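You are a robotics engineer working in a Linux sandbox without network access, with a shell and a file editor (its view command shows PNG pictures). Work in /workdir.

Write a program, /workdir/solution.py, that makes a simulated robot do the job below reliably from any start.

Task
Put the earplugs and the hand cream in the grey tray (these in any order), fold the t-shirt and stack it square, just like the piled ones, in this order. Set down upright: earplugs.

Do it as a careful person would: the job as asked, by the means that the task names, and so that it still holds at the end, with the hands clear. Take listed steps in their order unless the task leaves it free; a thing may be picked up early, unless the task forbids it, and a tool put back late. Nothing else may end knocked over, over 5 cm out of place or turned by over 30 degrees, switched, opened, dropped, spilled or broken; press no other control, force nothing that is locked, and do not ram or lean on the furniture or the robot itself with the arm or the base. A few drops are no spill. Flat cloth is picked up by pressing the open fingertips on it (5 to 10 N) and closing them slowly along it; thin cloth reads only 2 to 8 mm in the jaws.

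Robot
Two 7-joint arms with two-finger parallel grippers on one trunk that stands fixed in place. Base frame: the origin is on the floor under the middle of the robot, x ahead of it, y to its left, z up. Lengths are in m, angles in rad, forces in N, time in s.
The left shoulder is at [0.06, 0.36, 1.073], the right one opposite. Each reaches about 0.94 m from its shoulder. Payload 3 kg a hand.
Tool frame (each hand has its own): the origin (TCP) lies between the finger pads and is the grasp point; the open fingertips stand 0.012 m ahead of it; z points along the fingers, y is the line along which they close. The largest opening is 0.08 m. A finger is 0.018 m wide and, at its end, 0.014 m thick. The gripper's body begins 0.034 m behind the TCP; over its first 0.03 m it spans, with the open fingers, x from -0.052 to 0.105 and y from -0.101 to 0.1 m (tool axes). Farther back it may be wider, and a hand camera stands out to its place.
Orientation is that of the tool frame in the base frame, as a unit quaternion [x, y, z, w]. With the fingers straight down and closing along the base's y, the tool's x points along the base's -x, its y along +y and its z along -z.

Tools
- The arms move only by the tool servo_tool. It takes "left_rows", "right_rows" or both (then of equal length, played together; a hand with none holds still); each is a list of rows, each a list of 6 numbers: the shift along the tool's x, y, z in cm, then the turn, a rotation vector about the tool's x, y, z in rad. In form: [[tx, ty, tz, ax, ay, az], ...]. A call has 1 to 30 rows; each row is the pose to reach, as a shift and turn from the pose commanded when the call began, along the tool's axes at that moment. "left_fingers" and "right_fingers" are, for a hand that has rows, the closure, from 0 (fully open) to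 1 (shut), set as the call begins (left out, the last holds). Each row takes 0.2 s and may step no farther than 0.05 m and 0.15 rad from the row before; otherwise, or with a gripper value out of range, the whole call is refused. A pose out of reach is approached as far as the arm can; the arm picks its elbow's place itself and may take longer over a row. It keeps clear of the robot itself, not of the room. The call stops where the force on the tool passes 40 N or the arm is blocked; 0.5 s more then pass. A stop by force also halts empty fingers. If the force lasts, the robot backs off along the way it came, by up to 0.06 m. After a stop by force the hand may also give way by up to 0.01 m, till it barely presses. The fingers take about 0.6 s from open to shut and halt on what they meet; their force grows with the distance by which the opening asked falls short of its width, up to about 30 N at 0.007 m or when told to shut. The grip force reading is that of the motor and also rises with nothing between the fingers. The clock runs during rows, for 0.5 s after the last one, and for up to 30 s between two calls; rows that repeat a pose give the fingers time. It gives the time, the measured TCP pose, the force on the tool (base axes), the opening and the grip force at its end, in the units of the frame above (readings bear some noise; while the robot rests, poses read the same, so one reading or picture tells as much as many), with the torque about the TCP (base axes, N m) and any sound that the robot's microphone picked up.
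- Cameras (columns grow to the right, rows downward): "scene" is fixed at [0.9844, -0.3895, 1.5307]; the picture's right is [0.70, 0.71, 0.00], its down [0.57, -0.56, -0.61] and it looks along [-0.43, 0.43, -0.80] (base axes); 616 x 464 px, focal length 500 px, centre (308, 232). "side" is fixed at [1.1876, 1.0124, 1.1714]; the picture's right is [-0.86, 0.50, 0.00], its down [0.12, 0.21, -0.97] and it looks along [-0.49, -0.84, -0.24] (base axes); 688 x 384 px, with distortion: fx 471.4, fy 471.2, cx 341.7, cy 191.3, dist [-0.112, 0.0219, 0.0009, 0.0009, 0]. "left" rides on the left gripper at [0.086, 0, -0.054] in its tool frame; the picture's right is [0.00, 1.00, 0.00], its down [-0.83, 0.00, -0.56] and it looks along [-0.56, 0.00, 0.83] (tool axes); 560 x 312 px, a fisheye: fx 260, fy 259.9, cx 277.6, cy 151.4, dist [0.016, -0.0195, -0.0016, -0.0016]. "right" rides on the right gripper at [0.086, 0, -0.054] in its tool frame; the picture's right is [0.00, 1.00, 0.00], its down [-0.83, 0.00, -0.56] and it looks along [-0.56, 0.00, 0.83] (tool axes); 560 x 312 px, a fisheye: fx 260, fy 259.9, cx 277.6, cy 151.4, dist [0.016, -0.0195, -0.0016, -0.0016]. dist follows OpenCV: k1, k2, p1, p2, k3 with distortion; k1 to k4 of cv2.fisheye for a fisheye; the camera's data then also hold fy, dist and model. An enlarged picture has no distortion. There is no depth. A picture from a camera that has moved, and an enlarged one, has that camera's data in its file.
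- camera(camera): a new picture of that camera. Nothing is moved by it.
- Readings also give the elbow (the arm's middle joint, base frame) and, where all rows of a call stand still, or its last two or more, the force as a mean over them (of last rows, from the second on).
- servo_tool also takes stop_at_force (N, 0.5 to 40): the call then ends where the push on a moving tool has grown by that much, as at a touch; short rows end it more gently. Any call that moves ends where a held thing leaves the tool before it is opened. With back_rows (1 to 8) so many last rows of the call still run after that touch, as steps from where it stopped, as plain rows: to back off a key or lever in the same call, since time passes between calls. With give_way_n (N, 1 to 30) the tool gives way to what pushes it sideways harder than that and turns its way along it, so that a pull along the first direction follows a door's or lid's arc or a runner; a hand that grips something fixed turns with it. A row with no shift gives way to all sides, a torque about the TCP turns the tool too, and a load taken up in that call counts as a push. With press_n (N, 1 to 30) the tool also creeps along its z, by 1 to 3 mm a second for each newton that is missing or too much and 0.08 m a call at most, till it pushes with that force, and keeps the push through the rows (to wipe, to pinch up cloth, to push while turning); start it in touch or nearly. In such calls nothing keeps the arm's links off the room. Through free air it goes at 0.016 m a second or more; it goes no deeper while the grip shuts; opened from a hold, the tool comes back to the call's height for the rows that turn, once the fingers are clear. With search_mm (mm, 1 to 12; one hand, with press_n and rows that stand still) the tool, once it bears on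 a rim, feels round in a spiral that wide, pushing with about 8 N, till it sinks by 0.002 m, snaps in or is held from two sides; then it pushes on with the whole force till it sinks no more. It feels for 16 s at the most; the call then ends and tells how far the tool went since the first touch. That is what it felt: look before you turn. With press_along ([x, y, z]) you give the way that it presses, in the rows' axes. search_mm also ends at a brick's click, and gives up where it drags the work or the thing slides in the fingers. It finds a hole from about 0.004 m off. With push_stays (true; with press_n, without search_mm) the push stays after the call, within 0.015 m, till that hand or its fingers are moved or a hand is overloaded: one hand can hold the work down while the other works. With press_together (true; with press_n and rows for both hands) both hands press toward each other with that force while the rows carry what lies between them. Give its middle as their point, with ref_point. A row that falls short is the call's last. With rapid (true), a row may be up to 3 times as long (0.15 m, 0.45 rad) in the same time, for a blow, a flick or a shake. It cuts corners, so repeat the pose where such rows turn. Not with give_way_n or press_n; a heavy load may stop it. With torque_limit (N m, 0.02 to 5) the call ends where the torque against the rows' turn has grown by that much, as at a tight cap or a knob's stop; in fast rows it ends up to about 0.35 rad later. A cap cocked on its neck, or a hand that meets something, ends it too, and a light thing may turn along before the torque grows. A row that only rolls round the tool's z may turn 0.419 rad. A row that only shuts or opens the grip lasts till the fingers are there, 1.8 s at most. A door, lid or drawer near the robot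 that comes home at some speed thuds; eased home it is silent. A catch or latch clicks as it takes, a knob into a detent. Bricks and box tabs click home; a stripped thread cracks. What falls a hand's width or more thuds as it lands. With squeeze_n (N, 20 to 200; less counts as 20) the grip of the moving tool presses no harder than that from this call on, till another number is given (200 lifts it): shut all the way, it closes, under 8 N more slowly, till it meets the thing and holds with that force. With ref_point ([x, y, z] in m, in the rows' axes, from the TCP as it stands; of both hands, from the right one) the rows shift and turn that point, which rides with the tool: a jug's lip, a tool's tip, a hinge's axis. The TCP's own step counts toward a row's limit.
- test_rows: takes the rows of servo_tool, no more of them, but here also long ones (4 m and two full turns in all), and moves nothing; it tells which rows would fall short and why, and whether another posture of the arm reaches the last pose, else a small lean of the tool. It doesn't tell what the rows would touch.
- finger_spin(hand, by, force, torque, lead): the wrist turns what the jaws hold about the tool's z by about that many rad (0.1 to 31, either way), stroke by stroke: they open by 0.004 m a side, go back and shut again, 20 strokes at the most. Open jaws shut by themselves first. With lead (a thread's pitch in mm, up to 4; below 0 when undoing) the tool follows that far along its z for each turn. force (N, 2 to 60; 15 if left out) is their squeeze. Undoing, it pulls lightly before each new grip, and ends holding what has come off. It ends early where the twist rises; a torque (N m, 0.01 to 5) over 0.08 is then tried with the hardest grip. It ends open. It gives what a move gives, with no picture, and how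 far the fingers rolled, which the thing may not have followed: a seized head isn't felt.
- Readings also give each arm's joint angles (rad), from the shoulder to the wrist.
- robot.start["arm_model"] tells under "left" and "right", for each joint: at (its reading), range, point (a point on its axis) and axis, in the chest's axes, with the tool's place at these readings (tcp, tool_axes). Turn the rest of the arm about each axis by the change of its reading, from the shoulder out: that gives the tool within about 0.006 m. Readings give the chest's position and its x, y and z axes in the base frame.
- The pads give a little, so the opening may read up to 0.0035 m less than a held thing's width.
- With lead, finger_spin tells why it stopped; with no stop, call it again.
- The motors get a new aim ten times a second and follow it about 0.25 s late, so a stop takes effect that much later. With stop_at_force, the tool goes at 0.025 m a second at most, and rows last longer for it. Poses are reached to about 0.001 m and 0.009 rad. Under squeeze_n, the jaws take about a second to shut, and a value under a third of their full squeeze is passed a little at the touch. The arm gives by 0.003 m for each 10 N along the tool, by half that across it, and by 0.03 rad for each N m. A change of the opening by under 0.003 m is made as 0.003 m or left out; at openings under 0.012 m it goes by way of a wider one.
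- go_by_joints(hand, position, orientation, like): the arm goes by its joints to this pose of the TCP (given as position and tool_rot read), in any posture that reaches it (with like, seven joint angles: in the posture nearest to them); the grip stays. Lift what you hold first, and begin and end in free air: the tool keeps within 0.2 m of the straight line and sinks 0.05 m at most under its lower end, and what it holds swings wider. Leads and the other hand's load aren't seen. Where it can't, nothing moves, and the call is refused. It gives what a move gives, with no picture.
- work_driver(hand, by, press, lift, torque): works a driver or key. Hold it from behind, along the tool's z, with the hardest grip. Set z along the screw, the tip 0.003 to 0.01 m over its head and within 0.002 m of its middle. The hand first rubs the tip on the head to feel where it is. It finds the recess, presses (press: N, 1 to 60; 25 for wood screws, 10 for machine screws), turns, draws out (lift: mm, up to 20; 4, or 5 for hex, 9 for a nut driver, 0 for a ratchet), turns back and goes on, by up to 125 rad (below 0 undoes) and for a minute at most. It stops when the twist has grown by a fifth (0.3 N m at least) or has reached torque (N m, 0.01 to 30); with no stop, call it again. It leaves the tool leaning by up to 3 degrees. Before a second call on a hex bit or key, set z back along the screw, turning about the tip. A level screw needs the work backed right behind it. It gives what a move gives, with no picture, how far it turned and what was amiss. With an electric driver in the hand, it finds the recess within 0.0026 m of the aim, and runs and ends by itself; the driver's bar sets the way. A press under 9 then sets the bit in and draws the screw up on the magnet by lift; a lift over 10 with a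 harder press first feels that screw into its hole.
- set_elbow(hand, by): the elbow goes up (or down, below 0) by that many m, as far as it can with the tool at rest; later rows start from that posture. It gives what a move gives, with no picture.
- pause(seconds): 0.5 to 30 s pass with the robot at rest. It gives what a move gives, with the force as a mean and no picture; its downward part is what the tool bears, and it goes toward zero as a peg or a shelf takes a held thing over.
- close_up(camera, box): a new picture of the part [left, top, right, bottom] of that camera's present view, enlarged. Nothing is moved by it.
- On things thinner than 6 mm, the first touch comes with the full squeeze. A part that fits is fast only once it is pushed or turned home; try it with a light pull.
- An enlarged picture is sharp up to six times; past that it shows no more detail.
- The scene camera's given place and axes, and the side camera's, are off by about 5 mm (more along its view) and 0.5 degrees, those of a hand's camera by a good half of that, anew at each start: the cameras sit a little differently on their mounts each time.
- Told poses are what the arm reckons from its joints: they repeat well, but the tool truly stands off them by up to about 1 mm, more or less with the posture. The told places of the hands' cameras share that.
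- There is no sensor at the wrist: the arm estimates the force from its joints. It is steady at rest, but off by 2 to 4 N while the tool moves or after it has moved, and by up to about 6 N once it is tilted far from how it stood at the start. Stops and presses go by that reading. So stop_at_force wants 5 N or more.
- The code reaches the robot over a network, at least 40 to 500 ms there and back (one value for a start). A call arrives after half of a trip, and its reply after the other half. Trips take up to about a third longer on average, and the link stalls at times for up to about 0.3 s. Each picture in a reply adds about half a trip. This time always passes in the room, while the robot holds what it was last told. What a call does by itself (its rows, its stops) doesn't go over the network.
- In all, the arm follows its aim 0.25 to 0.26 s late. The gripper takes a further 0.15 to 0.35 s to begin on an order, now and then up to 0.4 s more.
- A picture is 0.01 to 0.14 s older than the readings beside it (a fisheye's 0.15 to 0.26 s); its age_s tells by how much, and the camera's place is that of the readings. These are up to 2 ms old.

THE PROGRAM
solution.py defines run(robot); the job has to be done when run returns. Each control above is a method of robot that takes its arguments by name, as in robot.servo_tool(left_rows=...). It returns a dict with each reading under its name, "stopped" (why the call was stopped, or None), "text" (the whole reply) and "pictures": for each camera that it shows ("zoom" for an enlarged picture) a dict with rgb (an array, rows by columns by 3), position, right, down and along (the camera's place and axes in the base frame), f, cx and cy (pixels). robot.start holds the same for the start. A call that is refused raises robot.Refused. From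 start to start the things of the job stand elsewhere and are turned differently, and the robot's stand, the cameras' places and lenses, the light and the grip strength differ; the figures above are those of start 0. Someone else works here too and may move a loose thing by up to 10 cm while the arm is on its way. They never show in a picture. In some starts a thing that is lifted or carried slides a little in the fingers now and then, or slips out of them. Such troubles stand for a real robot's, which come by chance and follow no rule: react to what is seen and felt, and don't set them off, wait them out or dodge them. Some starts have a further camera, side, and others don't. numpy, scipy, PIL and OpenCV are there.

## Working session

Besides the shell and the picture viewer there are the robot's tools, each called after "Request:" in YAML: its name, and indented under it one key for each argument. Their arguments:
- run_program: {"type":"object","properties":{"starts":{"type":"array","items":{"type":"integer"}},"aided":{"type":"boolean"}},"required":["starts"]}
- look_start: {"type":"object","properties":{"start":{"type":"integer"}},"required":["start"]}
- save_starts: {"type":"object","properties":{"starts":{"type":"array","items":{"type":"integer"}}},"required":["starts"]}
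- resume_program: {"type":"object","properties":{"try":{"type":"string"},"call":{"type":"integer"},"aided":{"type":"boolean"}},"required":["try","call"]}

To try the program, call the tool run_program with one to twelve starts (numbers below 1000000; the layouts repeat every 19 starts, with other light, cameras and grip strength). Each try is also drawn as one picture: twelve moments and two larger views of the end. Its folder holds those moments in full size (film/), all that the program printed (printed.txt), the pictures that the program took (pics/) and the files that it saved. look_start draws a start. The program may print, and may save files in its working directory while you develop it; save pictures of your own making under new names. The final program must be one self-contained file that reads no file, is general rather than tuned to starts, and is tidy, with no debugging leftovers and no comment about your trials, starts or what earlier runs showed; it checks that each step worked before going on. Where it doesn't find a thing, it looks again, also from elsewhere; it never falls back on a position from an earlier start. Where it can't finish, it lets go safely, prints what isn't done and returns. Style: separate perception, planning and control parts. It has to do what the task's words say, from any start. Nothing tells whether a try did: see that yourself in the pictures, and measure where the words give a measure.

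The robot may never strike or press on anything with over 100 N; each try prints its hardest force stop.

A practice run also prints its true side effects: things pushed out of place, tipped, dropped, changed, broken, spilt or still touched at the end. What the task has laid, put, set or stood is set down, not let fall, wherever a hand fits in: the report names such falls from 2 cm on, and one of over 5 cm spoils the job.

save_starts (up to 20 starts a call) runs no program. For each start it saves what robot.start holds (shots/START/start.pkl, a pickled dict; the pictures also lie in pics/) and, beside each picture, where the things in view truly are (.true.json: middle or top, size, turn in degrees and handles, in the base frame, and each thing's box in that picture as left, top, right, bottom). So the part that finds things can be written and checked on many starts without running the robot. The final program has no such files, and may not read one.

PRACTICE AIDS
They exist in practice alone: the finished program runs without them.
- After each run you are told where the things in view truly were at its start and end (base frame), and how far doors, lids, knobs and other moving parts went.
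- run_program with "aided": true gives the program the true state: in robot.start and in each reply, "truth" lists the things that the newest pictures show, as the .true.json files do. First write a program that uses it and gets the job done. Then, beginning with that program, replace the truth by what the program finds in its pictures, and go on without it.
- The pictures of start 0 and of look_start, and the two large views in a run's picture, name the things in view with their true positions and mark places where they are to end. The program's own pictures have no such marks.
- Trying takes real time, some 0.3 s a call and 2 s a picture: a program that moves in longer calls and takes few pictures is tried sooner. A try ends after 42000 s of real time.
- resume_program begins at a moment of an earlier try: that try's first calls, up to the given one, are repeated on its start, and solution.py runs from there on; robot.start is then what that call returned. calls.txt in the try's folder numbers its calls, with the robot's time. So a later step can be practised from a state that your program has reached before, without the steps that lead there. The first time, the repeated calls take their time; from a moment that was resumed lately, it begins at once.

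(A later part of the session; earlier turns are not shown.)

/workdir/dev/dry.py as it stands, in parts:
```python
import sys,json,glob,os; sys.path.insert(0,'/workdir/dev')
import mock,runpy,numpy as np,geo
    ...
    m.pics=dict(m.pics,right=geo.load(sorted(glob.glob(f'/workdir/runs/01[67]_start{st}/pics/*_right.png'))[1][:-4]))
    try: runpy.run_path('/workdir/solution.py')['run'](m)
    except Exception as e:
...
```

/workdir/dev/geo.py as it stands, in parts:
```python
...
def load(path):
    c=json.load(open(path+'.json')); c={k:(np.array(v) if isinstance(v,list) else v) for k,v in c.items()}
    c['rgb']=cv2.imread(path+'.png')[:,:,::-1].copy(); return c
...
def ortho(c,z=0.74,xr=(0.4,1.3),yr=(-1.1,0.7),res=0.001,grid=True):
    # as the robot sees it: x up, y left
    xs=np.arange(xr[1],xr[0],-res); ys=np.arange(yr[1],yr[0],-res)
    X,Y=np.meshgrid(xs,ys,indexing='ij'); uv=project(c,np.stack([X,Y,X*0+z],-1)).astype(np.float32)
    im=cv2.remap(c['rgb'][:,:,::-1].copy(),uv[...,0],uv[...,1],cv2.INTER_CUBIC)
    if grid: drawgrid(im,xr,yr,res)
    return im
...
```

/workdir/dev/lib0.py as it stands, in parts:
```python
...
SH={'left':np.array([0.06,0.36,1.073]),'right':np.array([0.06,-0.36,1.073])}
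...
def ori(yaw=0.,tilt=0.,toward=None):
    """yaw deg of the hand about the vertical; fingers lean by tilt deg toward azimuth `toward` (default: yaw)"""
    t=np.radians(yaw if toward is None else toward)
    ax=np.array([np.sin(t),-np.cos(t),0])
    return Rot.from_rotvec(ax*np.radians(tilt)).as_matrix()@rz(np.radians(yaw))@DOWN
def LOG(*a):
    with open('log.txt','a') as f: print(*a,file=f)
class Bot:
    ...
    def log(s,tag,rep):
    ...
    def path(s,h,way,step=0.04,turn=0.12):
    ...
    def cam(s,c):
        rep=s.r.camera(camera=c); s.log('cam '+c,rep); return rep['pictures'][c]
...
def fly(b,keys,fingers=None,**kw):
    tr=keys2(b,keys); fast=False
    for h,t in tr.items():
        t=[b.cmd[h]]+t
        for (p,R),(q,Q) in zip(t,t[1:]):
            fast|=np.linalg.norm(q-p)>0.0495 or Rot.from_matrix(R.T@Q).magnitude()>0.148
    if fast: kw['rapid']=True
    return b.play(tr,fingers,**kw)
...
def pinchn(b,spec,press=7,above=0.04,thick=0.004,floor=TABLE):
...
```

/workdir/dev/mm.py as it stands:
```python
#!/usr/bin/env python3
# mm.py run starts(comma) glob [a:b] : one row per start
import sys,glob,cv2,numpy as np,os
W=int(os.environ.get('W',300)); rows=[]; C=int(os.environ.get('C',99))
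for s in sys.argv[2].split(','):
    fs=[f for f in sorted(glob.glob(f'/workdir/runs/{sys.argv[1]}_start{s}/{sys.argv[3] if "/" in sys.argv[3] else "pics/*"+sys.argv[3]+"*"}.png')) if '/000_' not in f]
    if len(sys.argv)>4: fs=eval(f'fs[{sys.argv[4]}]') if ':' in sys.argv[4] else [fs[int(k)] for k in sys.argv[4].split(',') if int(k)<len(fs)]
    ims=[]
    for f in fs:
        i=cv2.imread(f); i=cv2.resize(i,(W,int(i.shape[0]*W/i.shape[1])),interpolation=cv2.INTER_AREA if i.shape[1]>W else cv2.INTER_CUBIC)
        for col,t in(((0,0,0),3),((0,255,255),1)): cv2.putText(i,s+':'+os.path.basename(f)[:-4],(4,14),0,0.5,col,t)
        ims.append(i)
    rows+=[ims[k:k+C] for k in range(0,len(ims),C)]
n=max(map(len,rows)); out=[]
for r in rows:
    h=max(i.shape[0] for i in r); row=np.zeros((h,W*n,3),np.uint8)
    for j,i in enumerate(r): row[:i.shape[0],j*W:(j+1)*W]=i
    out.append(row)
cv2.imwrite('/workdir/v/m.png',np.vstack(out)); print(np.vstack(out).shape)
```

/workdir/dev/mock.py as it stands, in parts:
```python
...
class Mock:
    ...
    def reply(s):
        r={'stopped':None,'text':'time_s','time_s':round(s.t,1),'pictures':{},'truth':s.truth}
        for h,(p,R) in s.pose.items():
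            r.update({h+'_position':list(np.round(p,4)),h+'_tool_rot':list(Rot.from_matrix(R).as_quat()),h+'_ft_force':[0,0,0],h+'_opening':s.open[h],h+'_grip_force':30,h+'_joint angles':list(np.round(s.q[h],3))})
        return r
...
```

View /workdir/v/m.png

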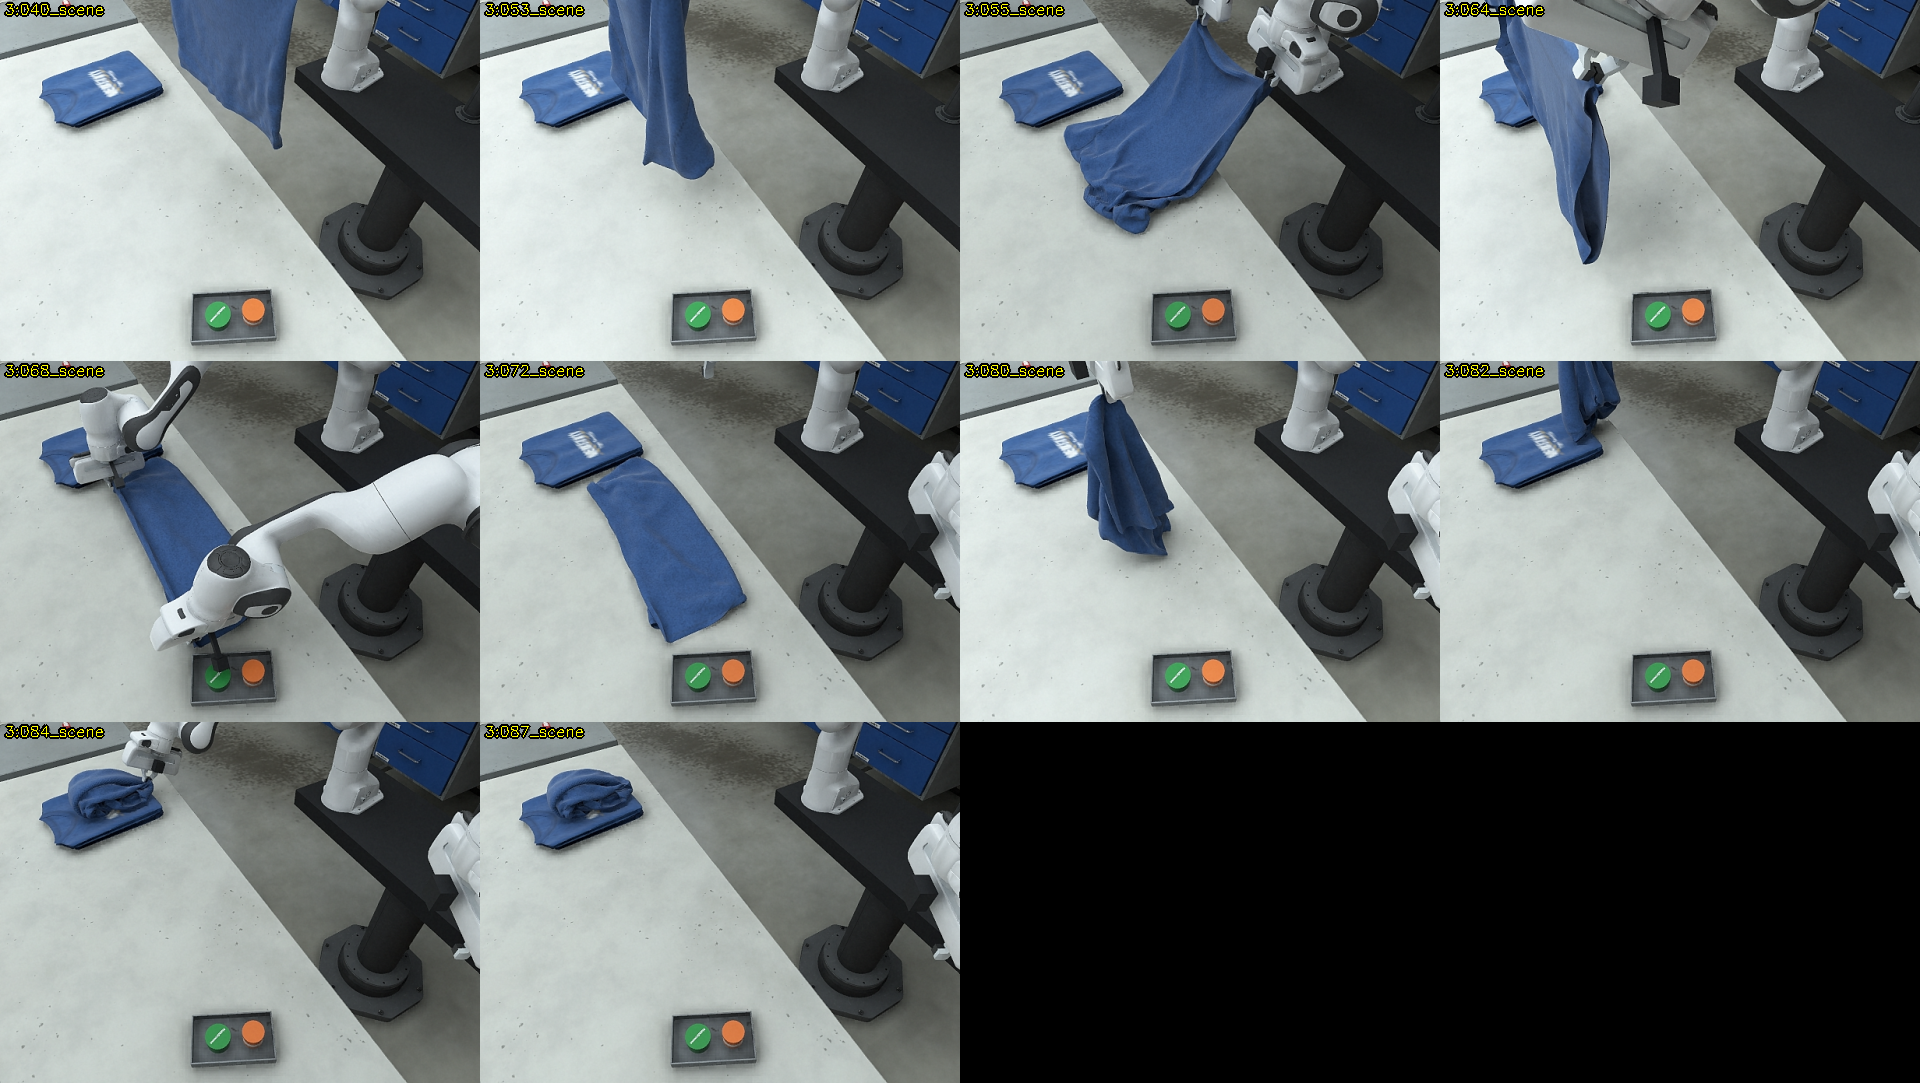

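```bash
cd /workdir; W=470 python3 dev/mm.py 018 3,0,4,1 right 1:5
```

```text
(1044, 1880, 3)
```

View /workdir/v/m.png

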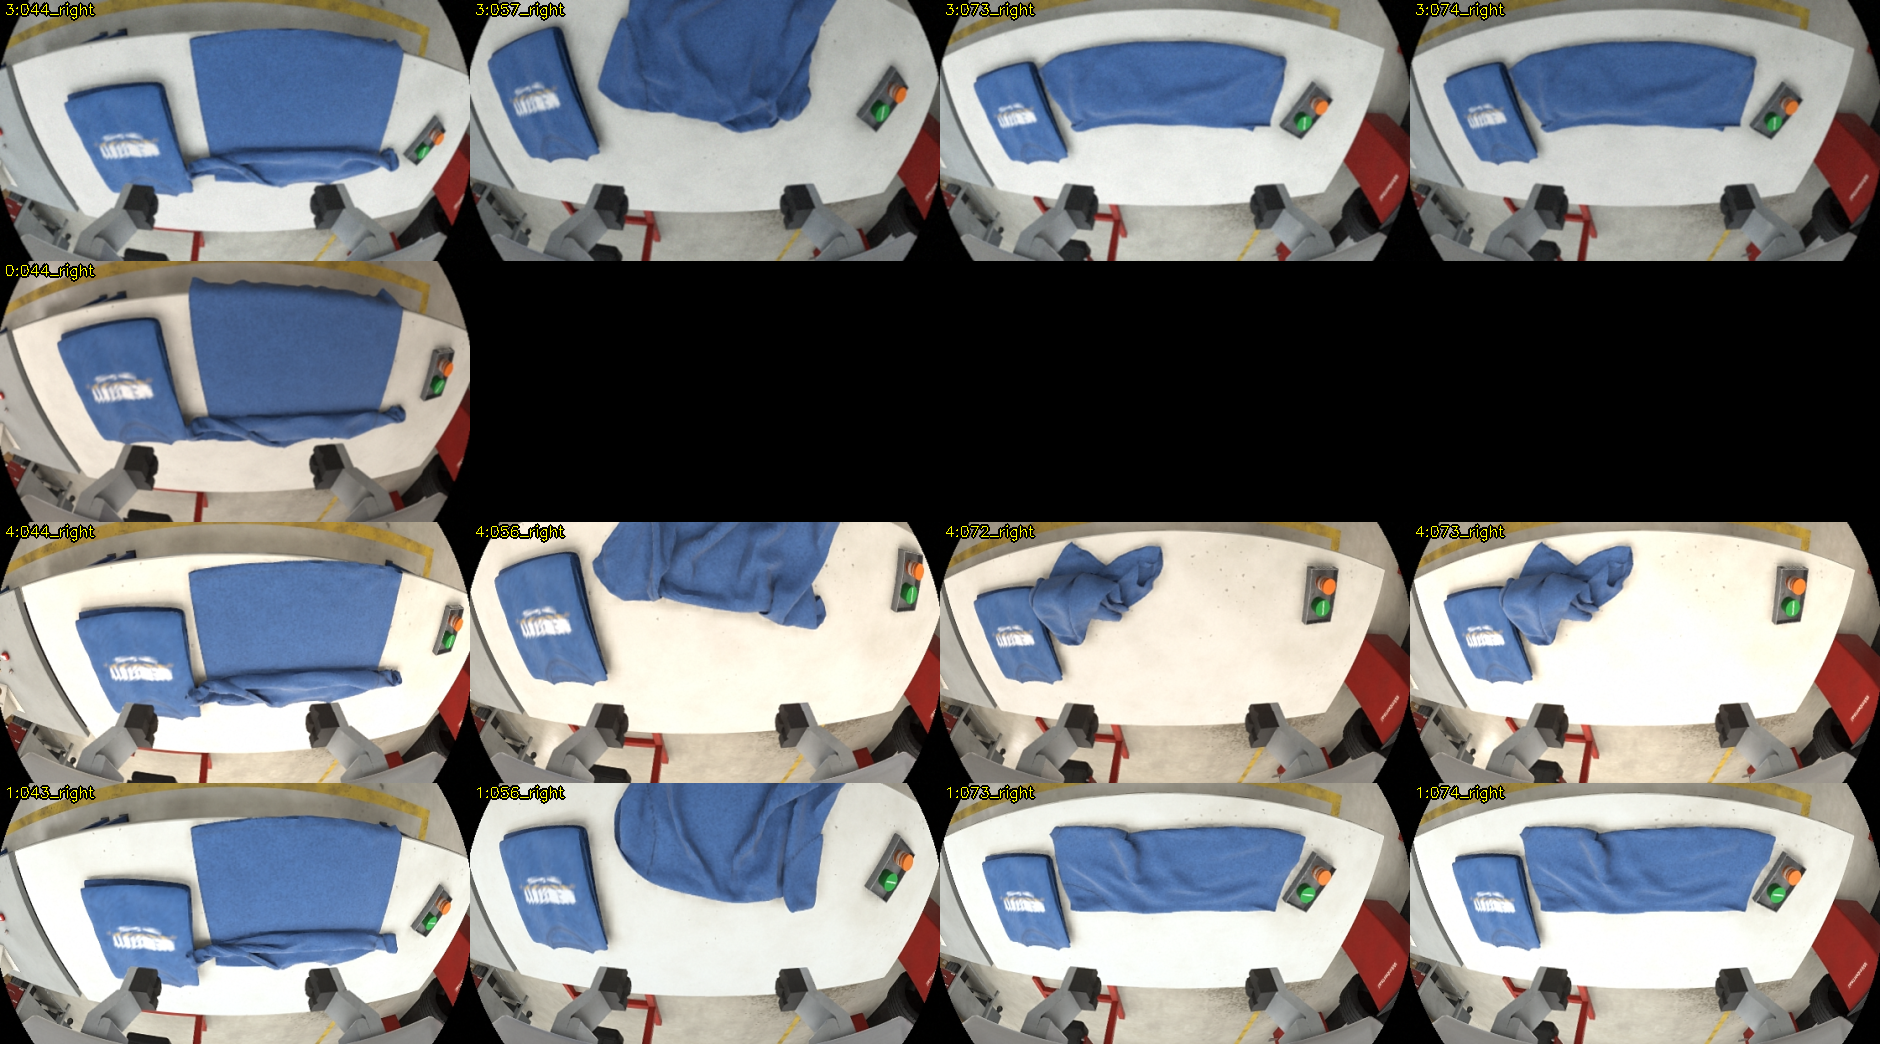

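```bash
cd /workdir; python3 - <<'E'
import sys; sys.path.insert(0,'dev')
from geo import *
a=[ortho(load(f'runs/018_start{s}/pics/{n}_right'),0.748,(0.5,1.02),(-0.65,0.2),0.001) for s,n in((3,'044'),(3,'057'),(3,'073'),(1,'073'))]
cv2.imwrite('v/o.png',np.vstack([np.hstack(a[:2]),np.hstack(a[2:])]))
E
sed -n '52,58p' runs/018_start3/calls.txt; grep -A1 '^\[55\]' runs/018_start3/log.txt
```

```text
52 96.2 s camera
53 101.6 s servo_tool
54 101.6 s camera
55 101.7 s camera
56 103.6 s servo_tool
57 106.0 s servo_tool
58 106.0 s camera
[55] cam scene t=None w=55809
      T hem 0.773,0.058,0.742 0.755,0.048,0.744 cuff 0.740,-0.483,0.757 0.721,-0.407,0.741 neck 0.701,-0.558,0.758 top 0.786 open 0.42
```

View /workdir/v/o.png

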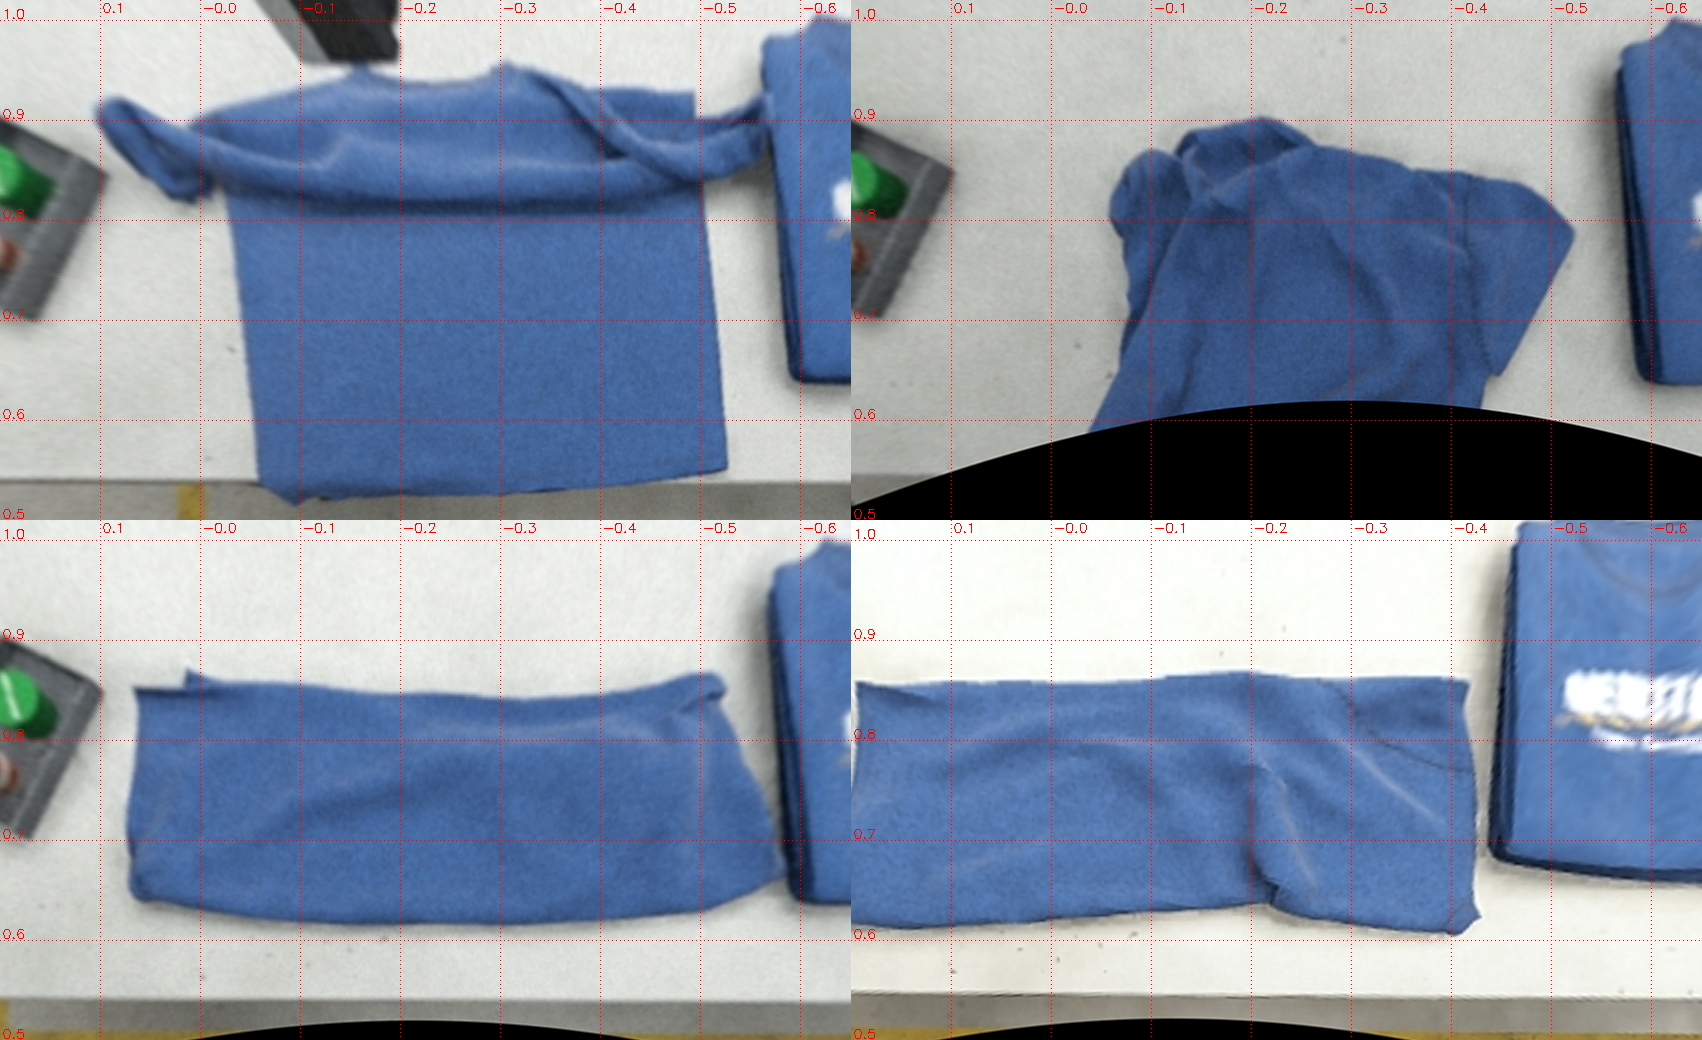

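```bash
cd /workdir; cat > dev/e13.py <<'E'
def run(robot):
    b=Bot(robot); ym=-0.235
    fly(b,[(6,'s',{'right':((0.80,ym,0.9),ori(0,5,10))})],{'right':0.4})
    r=b.r.set_elbow(hand='right',by=-0.12); b.last=r; b.log('elbow',r); LOG(r['right_elbow'],r['right_joint angles'])
    pinchn(b,{'right':((0.805,ym),ori(0,0),0.045)},thick=0.01)
    LOG(b.last['right_elbow'],b.last['right_joint angles'])
    fly(b,[(5,'s',{'right':((0.805,ym,0.765),ori(0,35,90))})])
    pinchn(b,{'left':((0.64,ym),ori(0,15),0.045)},thick=0.01)
    b.cam('scene')
    fly(b,[(10,'s',{'left':((0.62,ym,1.12),ori(-10,25)),'right':((0.785,ym-0.02,1.12),ori(-10,30,80))})])
    b.cam('scene')
    fly(b,[(6,'i',{'left':((0.66,-0.2,1.14),ori(-50,35,-50)),'right':((0.78,-0.32,1.14),ori(-50,25,40))}),
           (6,'o',{'left':((0.76,-0.2,1.13),ori(-90,60,-40)),'right':((0.76,-0.37,1.13),ori(-90,25,40))})])
    b.cam('scene'); b.cam('side')
    fly(b,[(3,'s',{'left':((0.77,-0.2,1.07),ori(-90,60,-40)),'right':((0.77,-0.37,1.07),ori(-90,25,40))}),
           (10,'s',{'left':((0.52,-0.25,0.80),ori(-90,35,-50)),'right':((0.52,-0.42,0.80),ori(-90,30,50))})])
    b.cam('scene')
    fly(b,[(1,'l',{h:(None,None) for h in SH}),(2,'l',{h:(b.cmd[h][0]+[-0.03,0,0.07],None) for h in SH})],{'left':0.6,'right':0.6})
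    fly(b,[(10,'s',{'left':((0.5,0.2,1.1),ori(-30,0)),'right':((0.55,-0.36,1.15),ori(0,0))})],{'left':0,'right':0})
    b.cam('scene'); b.cam('right')
E
cat dev/lib0.py dev/e13.py > solution.py
cat > dev/dry2.py <<'E'
import sys,json,glob,os; sys.path.insert(0,'/workdir/dev')
import mock,runpy,numpy as np,geo
os.chdir('/tmp'); open('log.txt','w')
S=runpy.run_path('/workdir/solution.py'); ori=S['ori']
m=mock.Mock(3,poses=eval(sys.argv[1])); m.set_elbow=lambda **k:dict(m.reply(),right_elbow=0); rp=m.reply; m.reply=lambda:dict(rp(),right_elbow=0)
S['run'](m); print('t',round(m.t,1))
E
python3 dev/dry2.py "{'left':((0.5,0.3,1.1),ori(-30)),'right':((0.6,-0.22,1.2),ori(0))}"
```

```text
MOCK call 6: right low: row 5 [ 0.835 -0.336  0.735]
MOCK call 7: close: row 17 0.028
MOCK call 8: close: row 3 0.028
MOCK call 9: close: row 3 0.028
MOCK call 10: close: row 1 0.028
MOCK call 11: right low: row 1 [ 0.834 -0.337  0.744]
MOCK call 11: close: row 10 0.033
MOCK call 12: close: row 12 0.056
MOCK call 13: close: row 13 0.055
MOCK call 14: close: row 3 0.055
MOCK call 15: close: row 1 0.064
t 29.7
```

```bash
cd /workdir; cat > dev/e13.py <<'E'
def run(robot):
    b=Bot(robot); ym=-0.235
    fly(b,[(5,'i',{'right':((0.7,ym,1.0),ori(90,0))}),(5,'o',{'right':((0.80,ym,0.86),ori(179,0))})],{'right':0.4})
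    r=b.r.set_elbow(hand='right',by=-0.12); b.last=r; b.log('elbow',r); LOG(r['right_elbow'],r['right_joint angles'])
    pinchn(b,{'right':((0.808,ym),ori(180,0),0.045)},thick=0.01)
    LOG(b.last['right_elbow'],b.last['right_joint angles'])
    pinchn(b,{'left':((0.64,ym),ori(0,17),0.045)},thick=0.01)
    LOG(b.last['right_elbow'],b.last['right_joint angles'])
    b.cam('scene')
    fly(b,[(10,'s',{'left':((0.60,ym+0.02,1.12),ori(-20,25)),'right':((0.765,ym-0.03,1.12),ori(160,20,80))})])
    b.cam('scene')
    fly(b,[(6,'i',{'left':((0.66,-0.2,1.14),ori(-50,35,-50)),'right':((0.78,-0.32,1.14),ori(130,25,40))}),
           (6,'o',{'left':((0.76,-0.2,1.13),ori(-90,60,-40)),'right':((0.76,-0.37,1.13),ori(90,25,40))})])
    b.cam('scene'); b.cam('side')
    fly(b,[(3,'s',{'left':((0.77,-0.2,1.07),ori(-90,60,-40)),'right':((0.77,-0.37,1.07),ori(90,25,40))}),
           (10,'s',{'left':((0.56,-0.25,0.79),ori(-90,25,-50)),'right':((0.56,-0.42,0.79),ori(90,20,30))})])
    b.cam('scene')
    fly(b,[(1,'l',{h:(None,None) for h in SH}),(2,'l',{h:(b.cmd[h][0]+[-0.03,0,0.07],None) for h in SH})],{'left':0.6,'right':0.6})
    fly(b,[(10,'s',{'left':((0.5,0.2,1.1),ori(-30,0)),'right':((0.55,-0.36,1.15),ori(0,0))})],{'left':0,'right':0})
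    b.cam('scene'); b.cam('right')
E
cat dev/lib0.py dev/e13.py > solution.py
python3 dev/dry2.py "{'left':((0.5,0.3,1.1),ori(-30)),'right':((0.6,-0.22,1.2),ori(0))}"
```

```text
Traceback (most recent call last):
  File "/workdir/dev/dry2.py", line 6, in <module>
    S['run'](m); print('t',round(m.t,1))
    ~~~~~~~~^^^
  File "/workdir/solution.py", line 225, in run
    fly(b,[(5,'i',{'right':((0.7,ym,1.0),ori(90,0))}),(5,'o',{'right':((0.80,ym,0.86),ori(179,0))})],{'right':0.4})
    ~~~^^^^^^^^^^^^^^^^^^^^^^^^^^^^^^^^^^^^^^^^^^^^^^^^^^^^^^^^^^^^^^^^^^^^^^^^^^^^^^^^^^^^^^^^^^^^^^^^^^^^^^^^^^^^
  File "/workdir/solution.py", line 152, in fly
    return b.play(tr,fingers,**kw)
           ~~~~~~^^^^^^^^^^^^^^^^^
  File "/workdir/solution.py", line 47, in play
    rep=s.r.servo_tool(**a); s.last=rep; s.log(tag,rep)
  File "/workdir/dev/mock.py", line 57, in servo_tool
    if d>0.05*k or an>0.15*k: raise Refused(f'call {s.n} {h} row {i+1} step {d:.3f} {an:.3f}')
                              ^^^^^^^^^^^^^^^^^^^^^^^^^^^^^^^^^^^^^^^^^^^^^^^^^^^^^^^^^^^^^^^^
mock.Refused: call 1 right row 5 step 0.069 0.485
```

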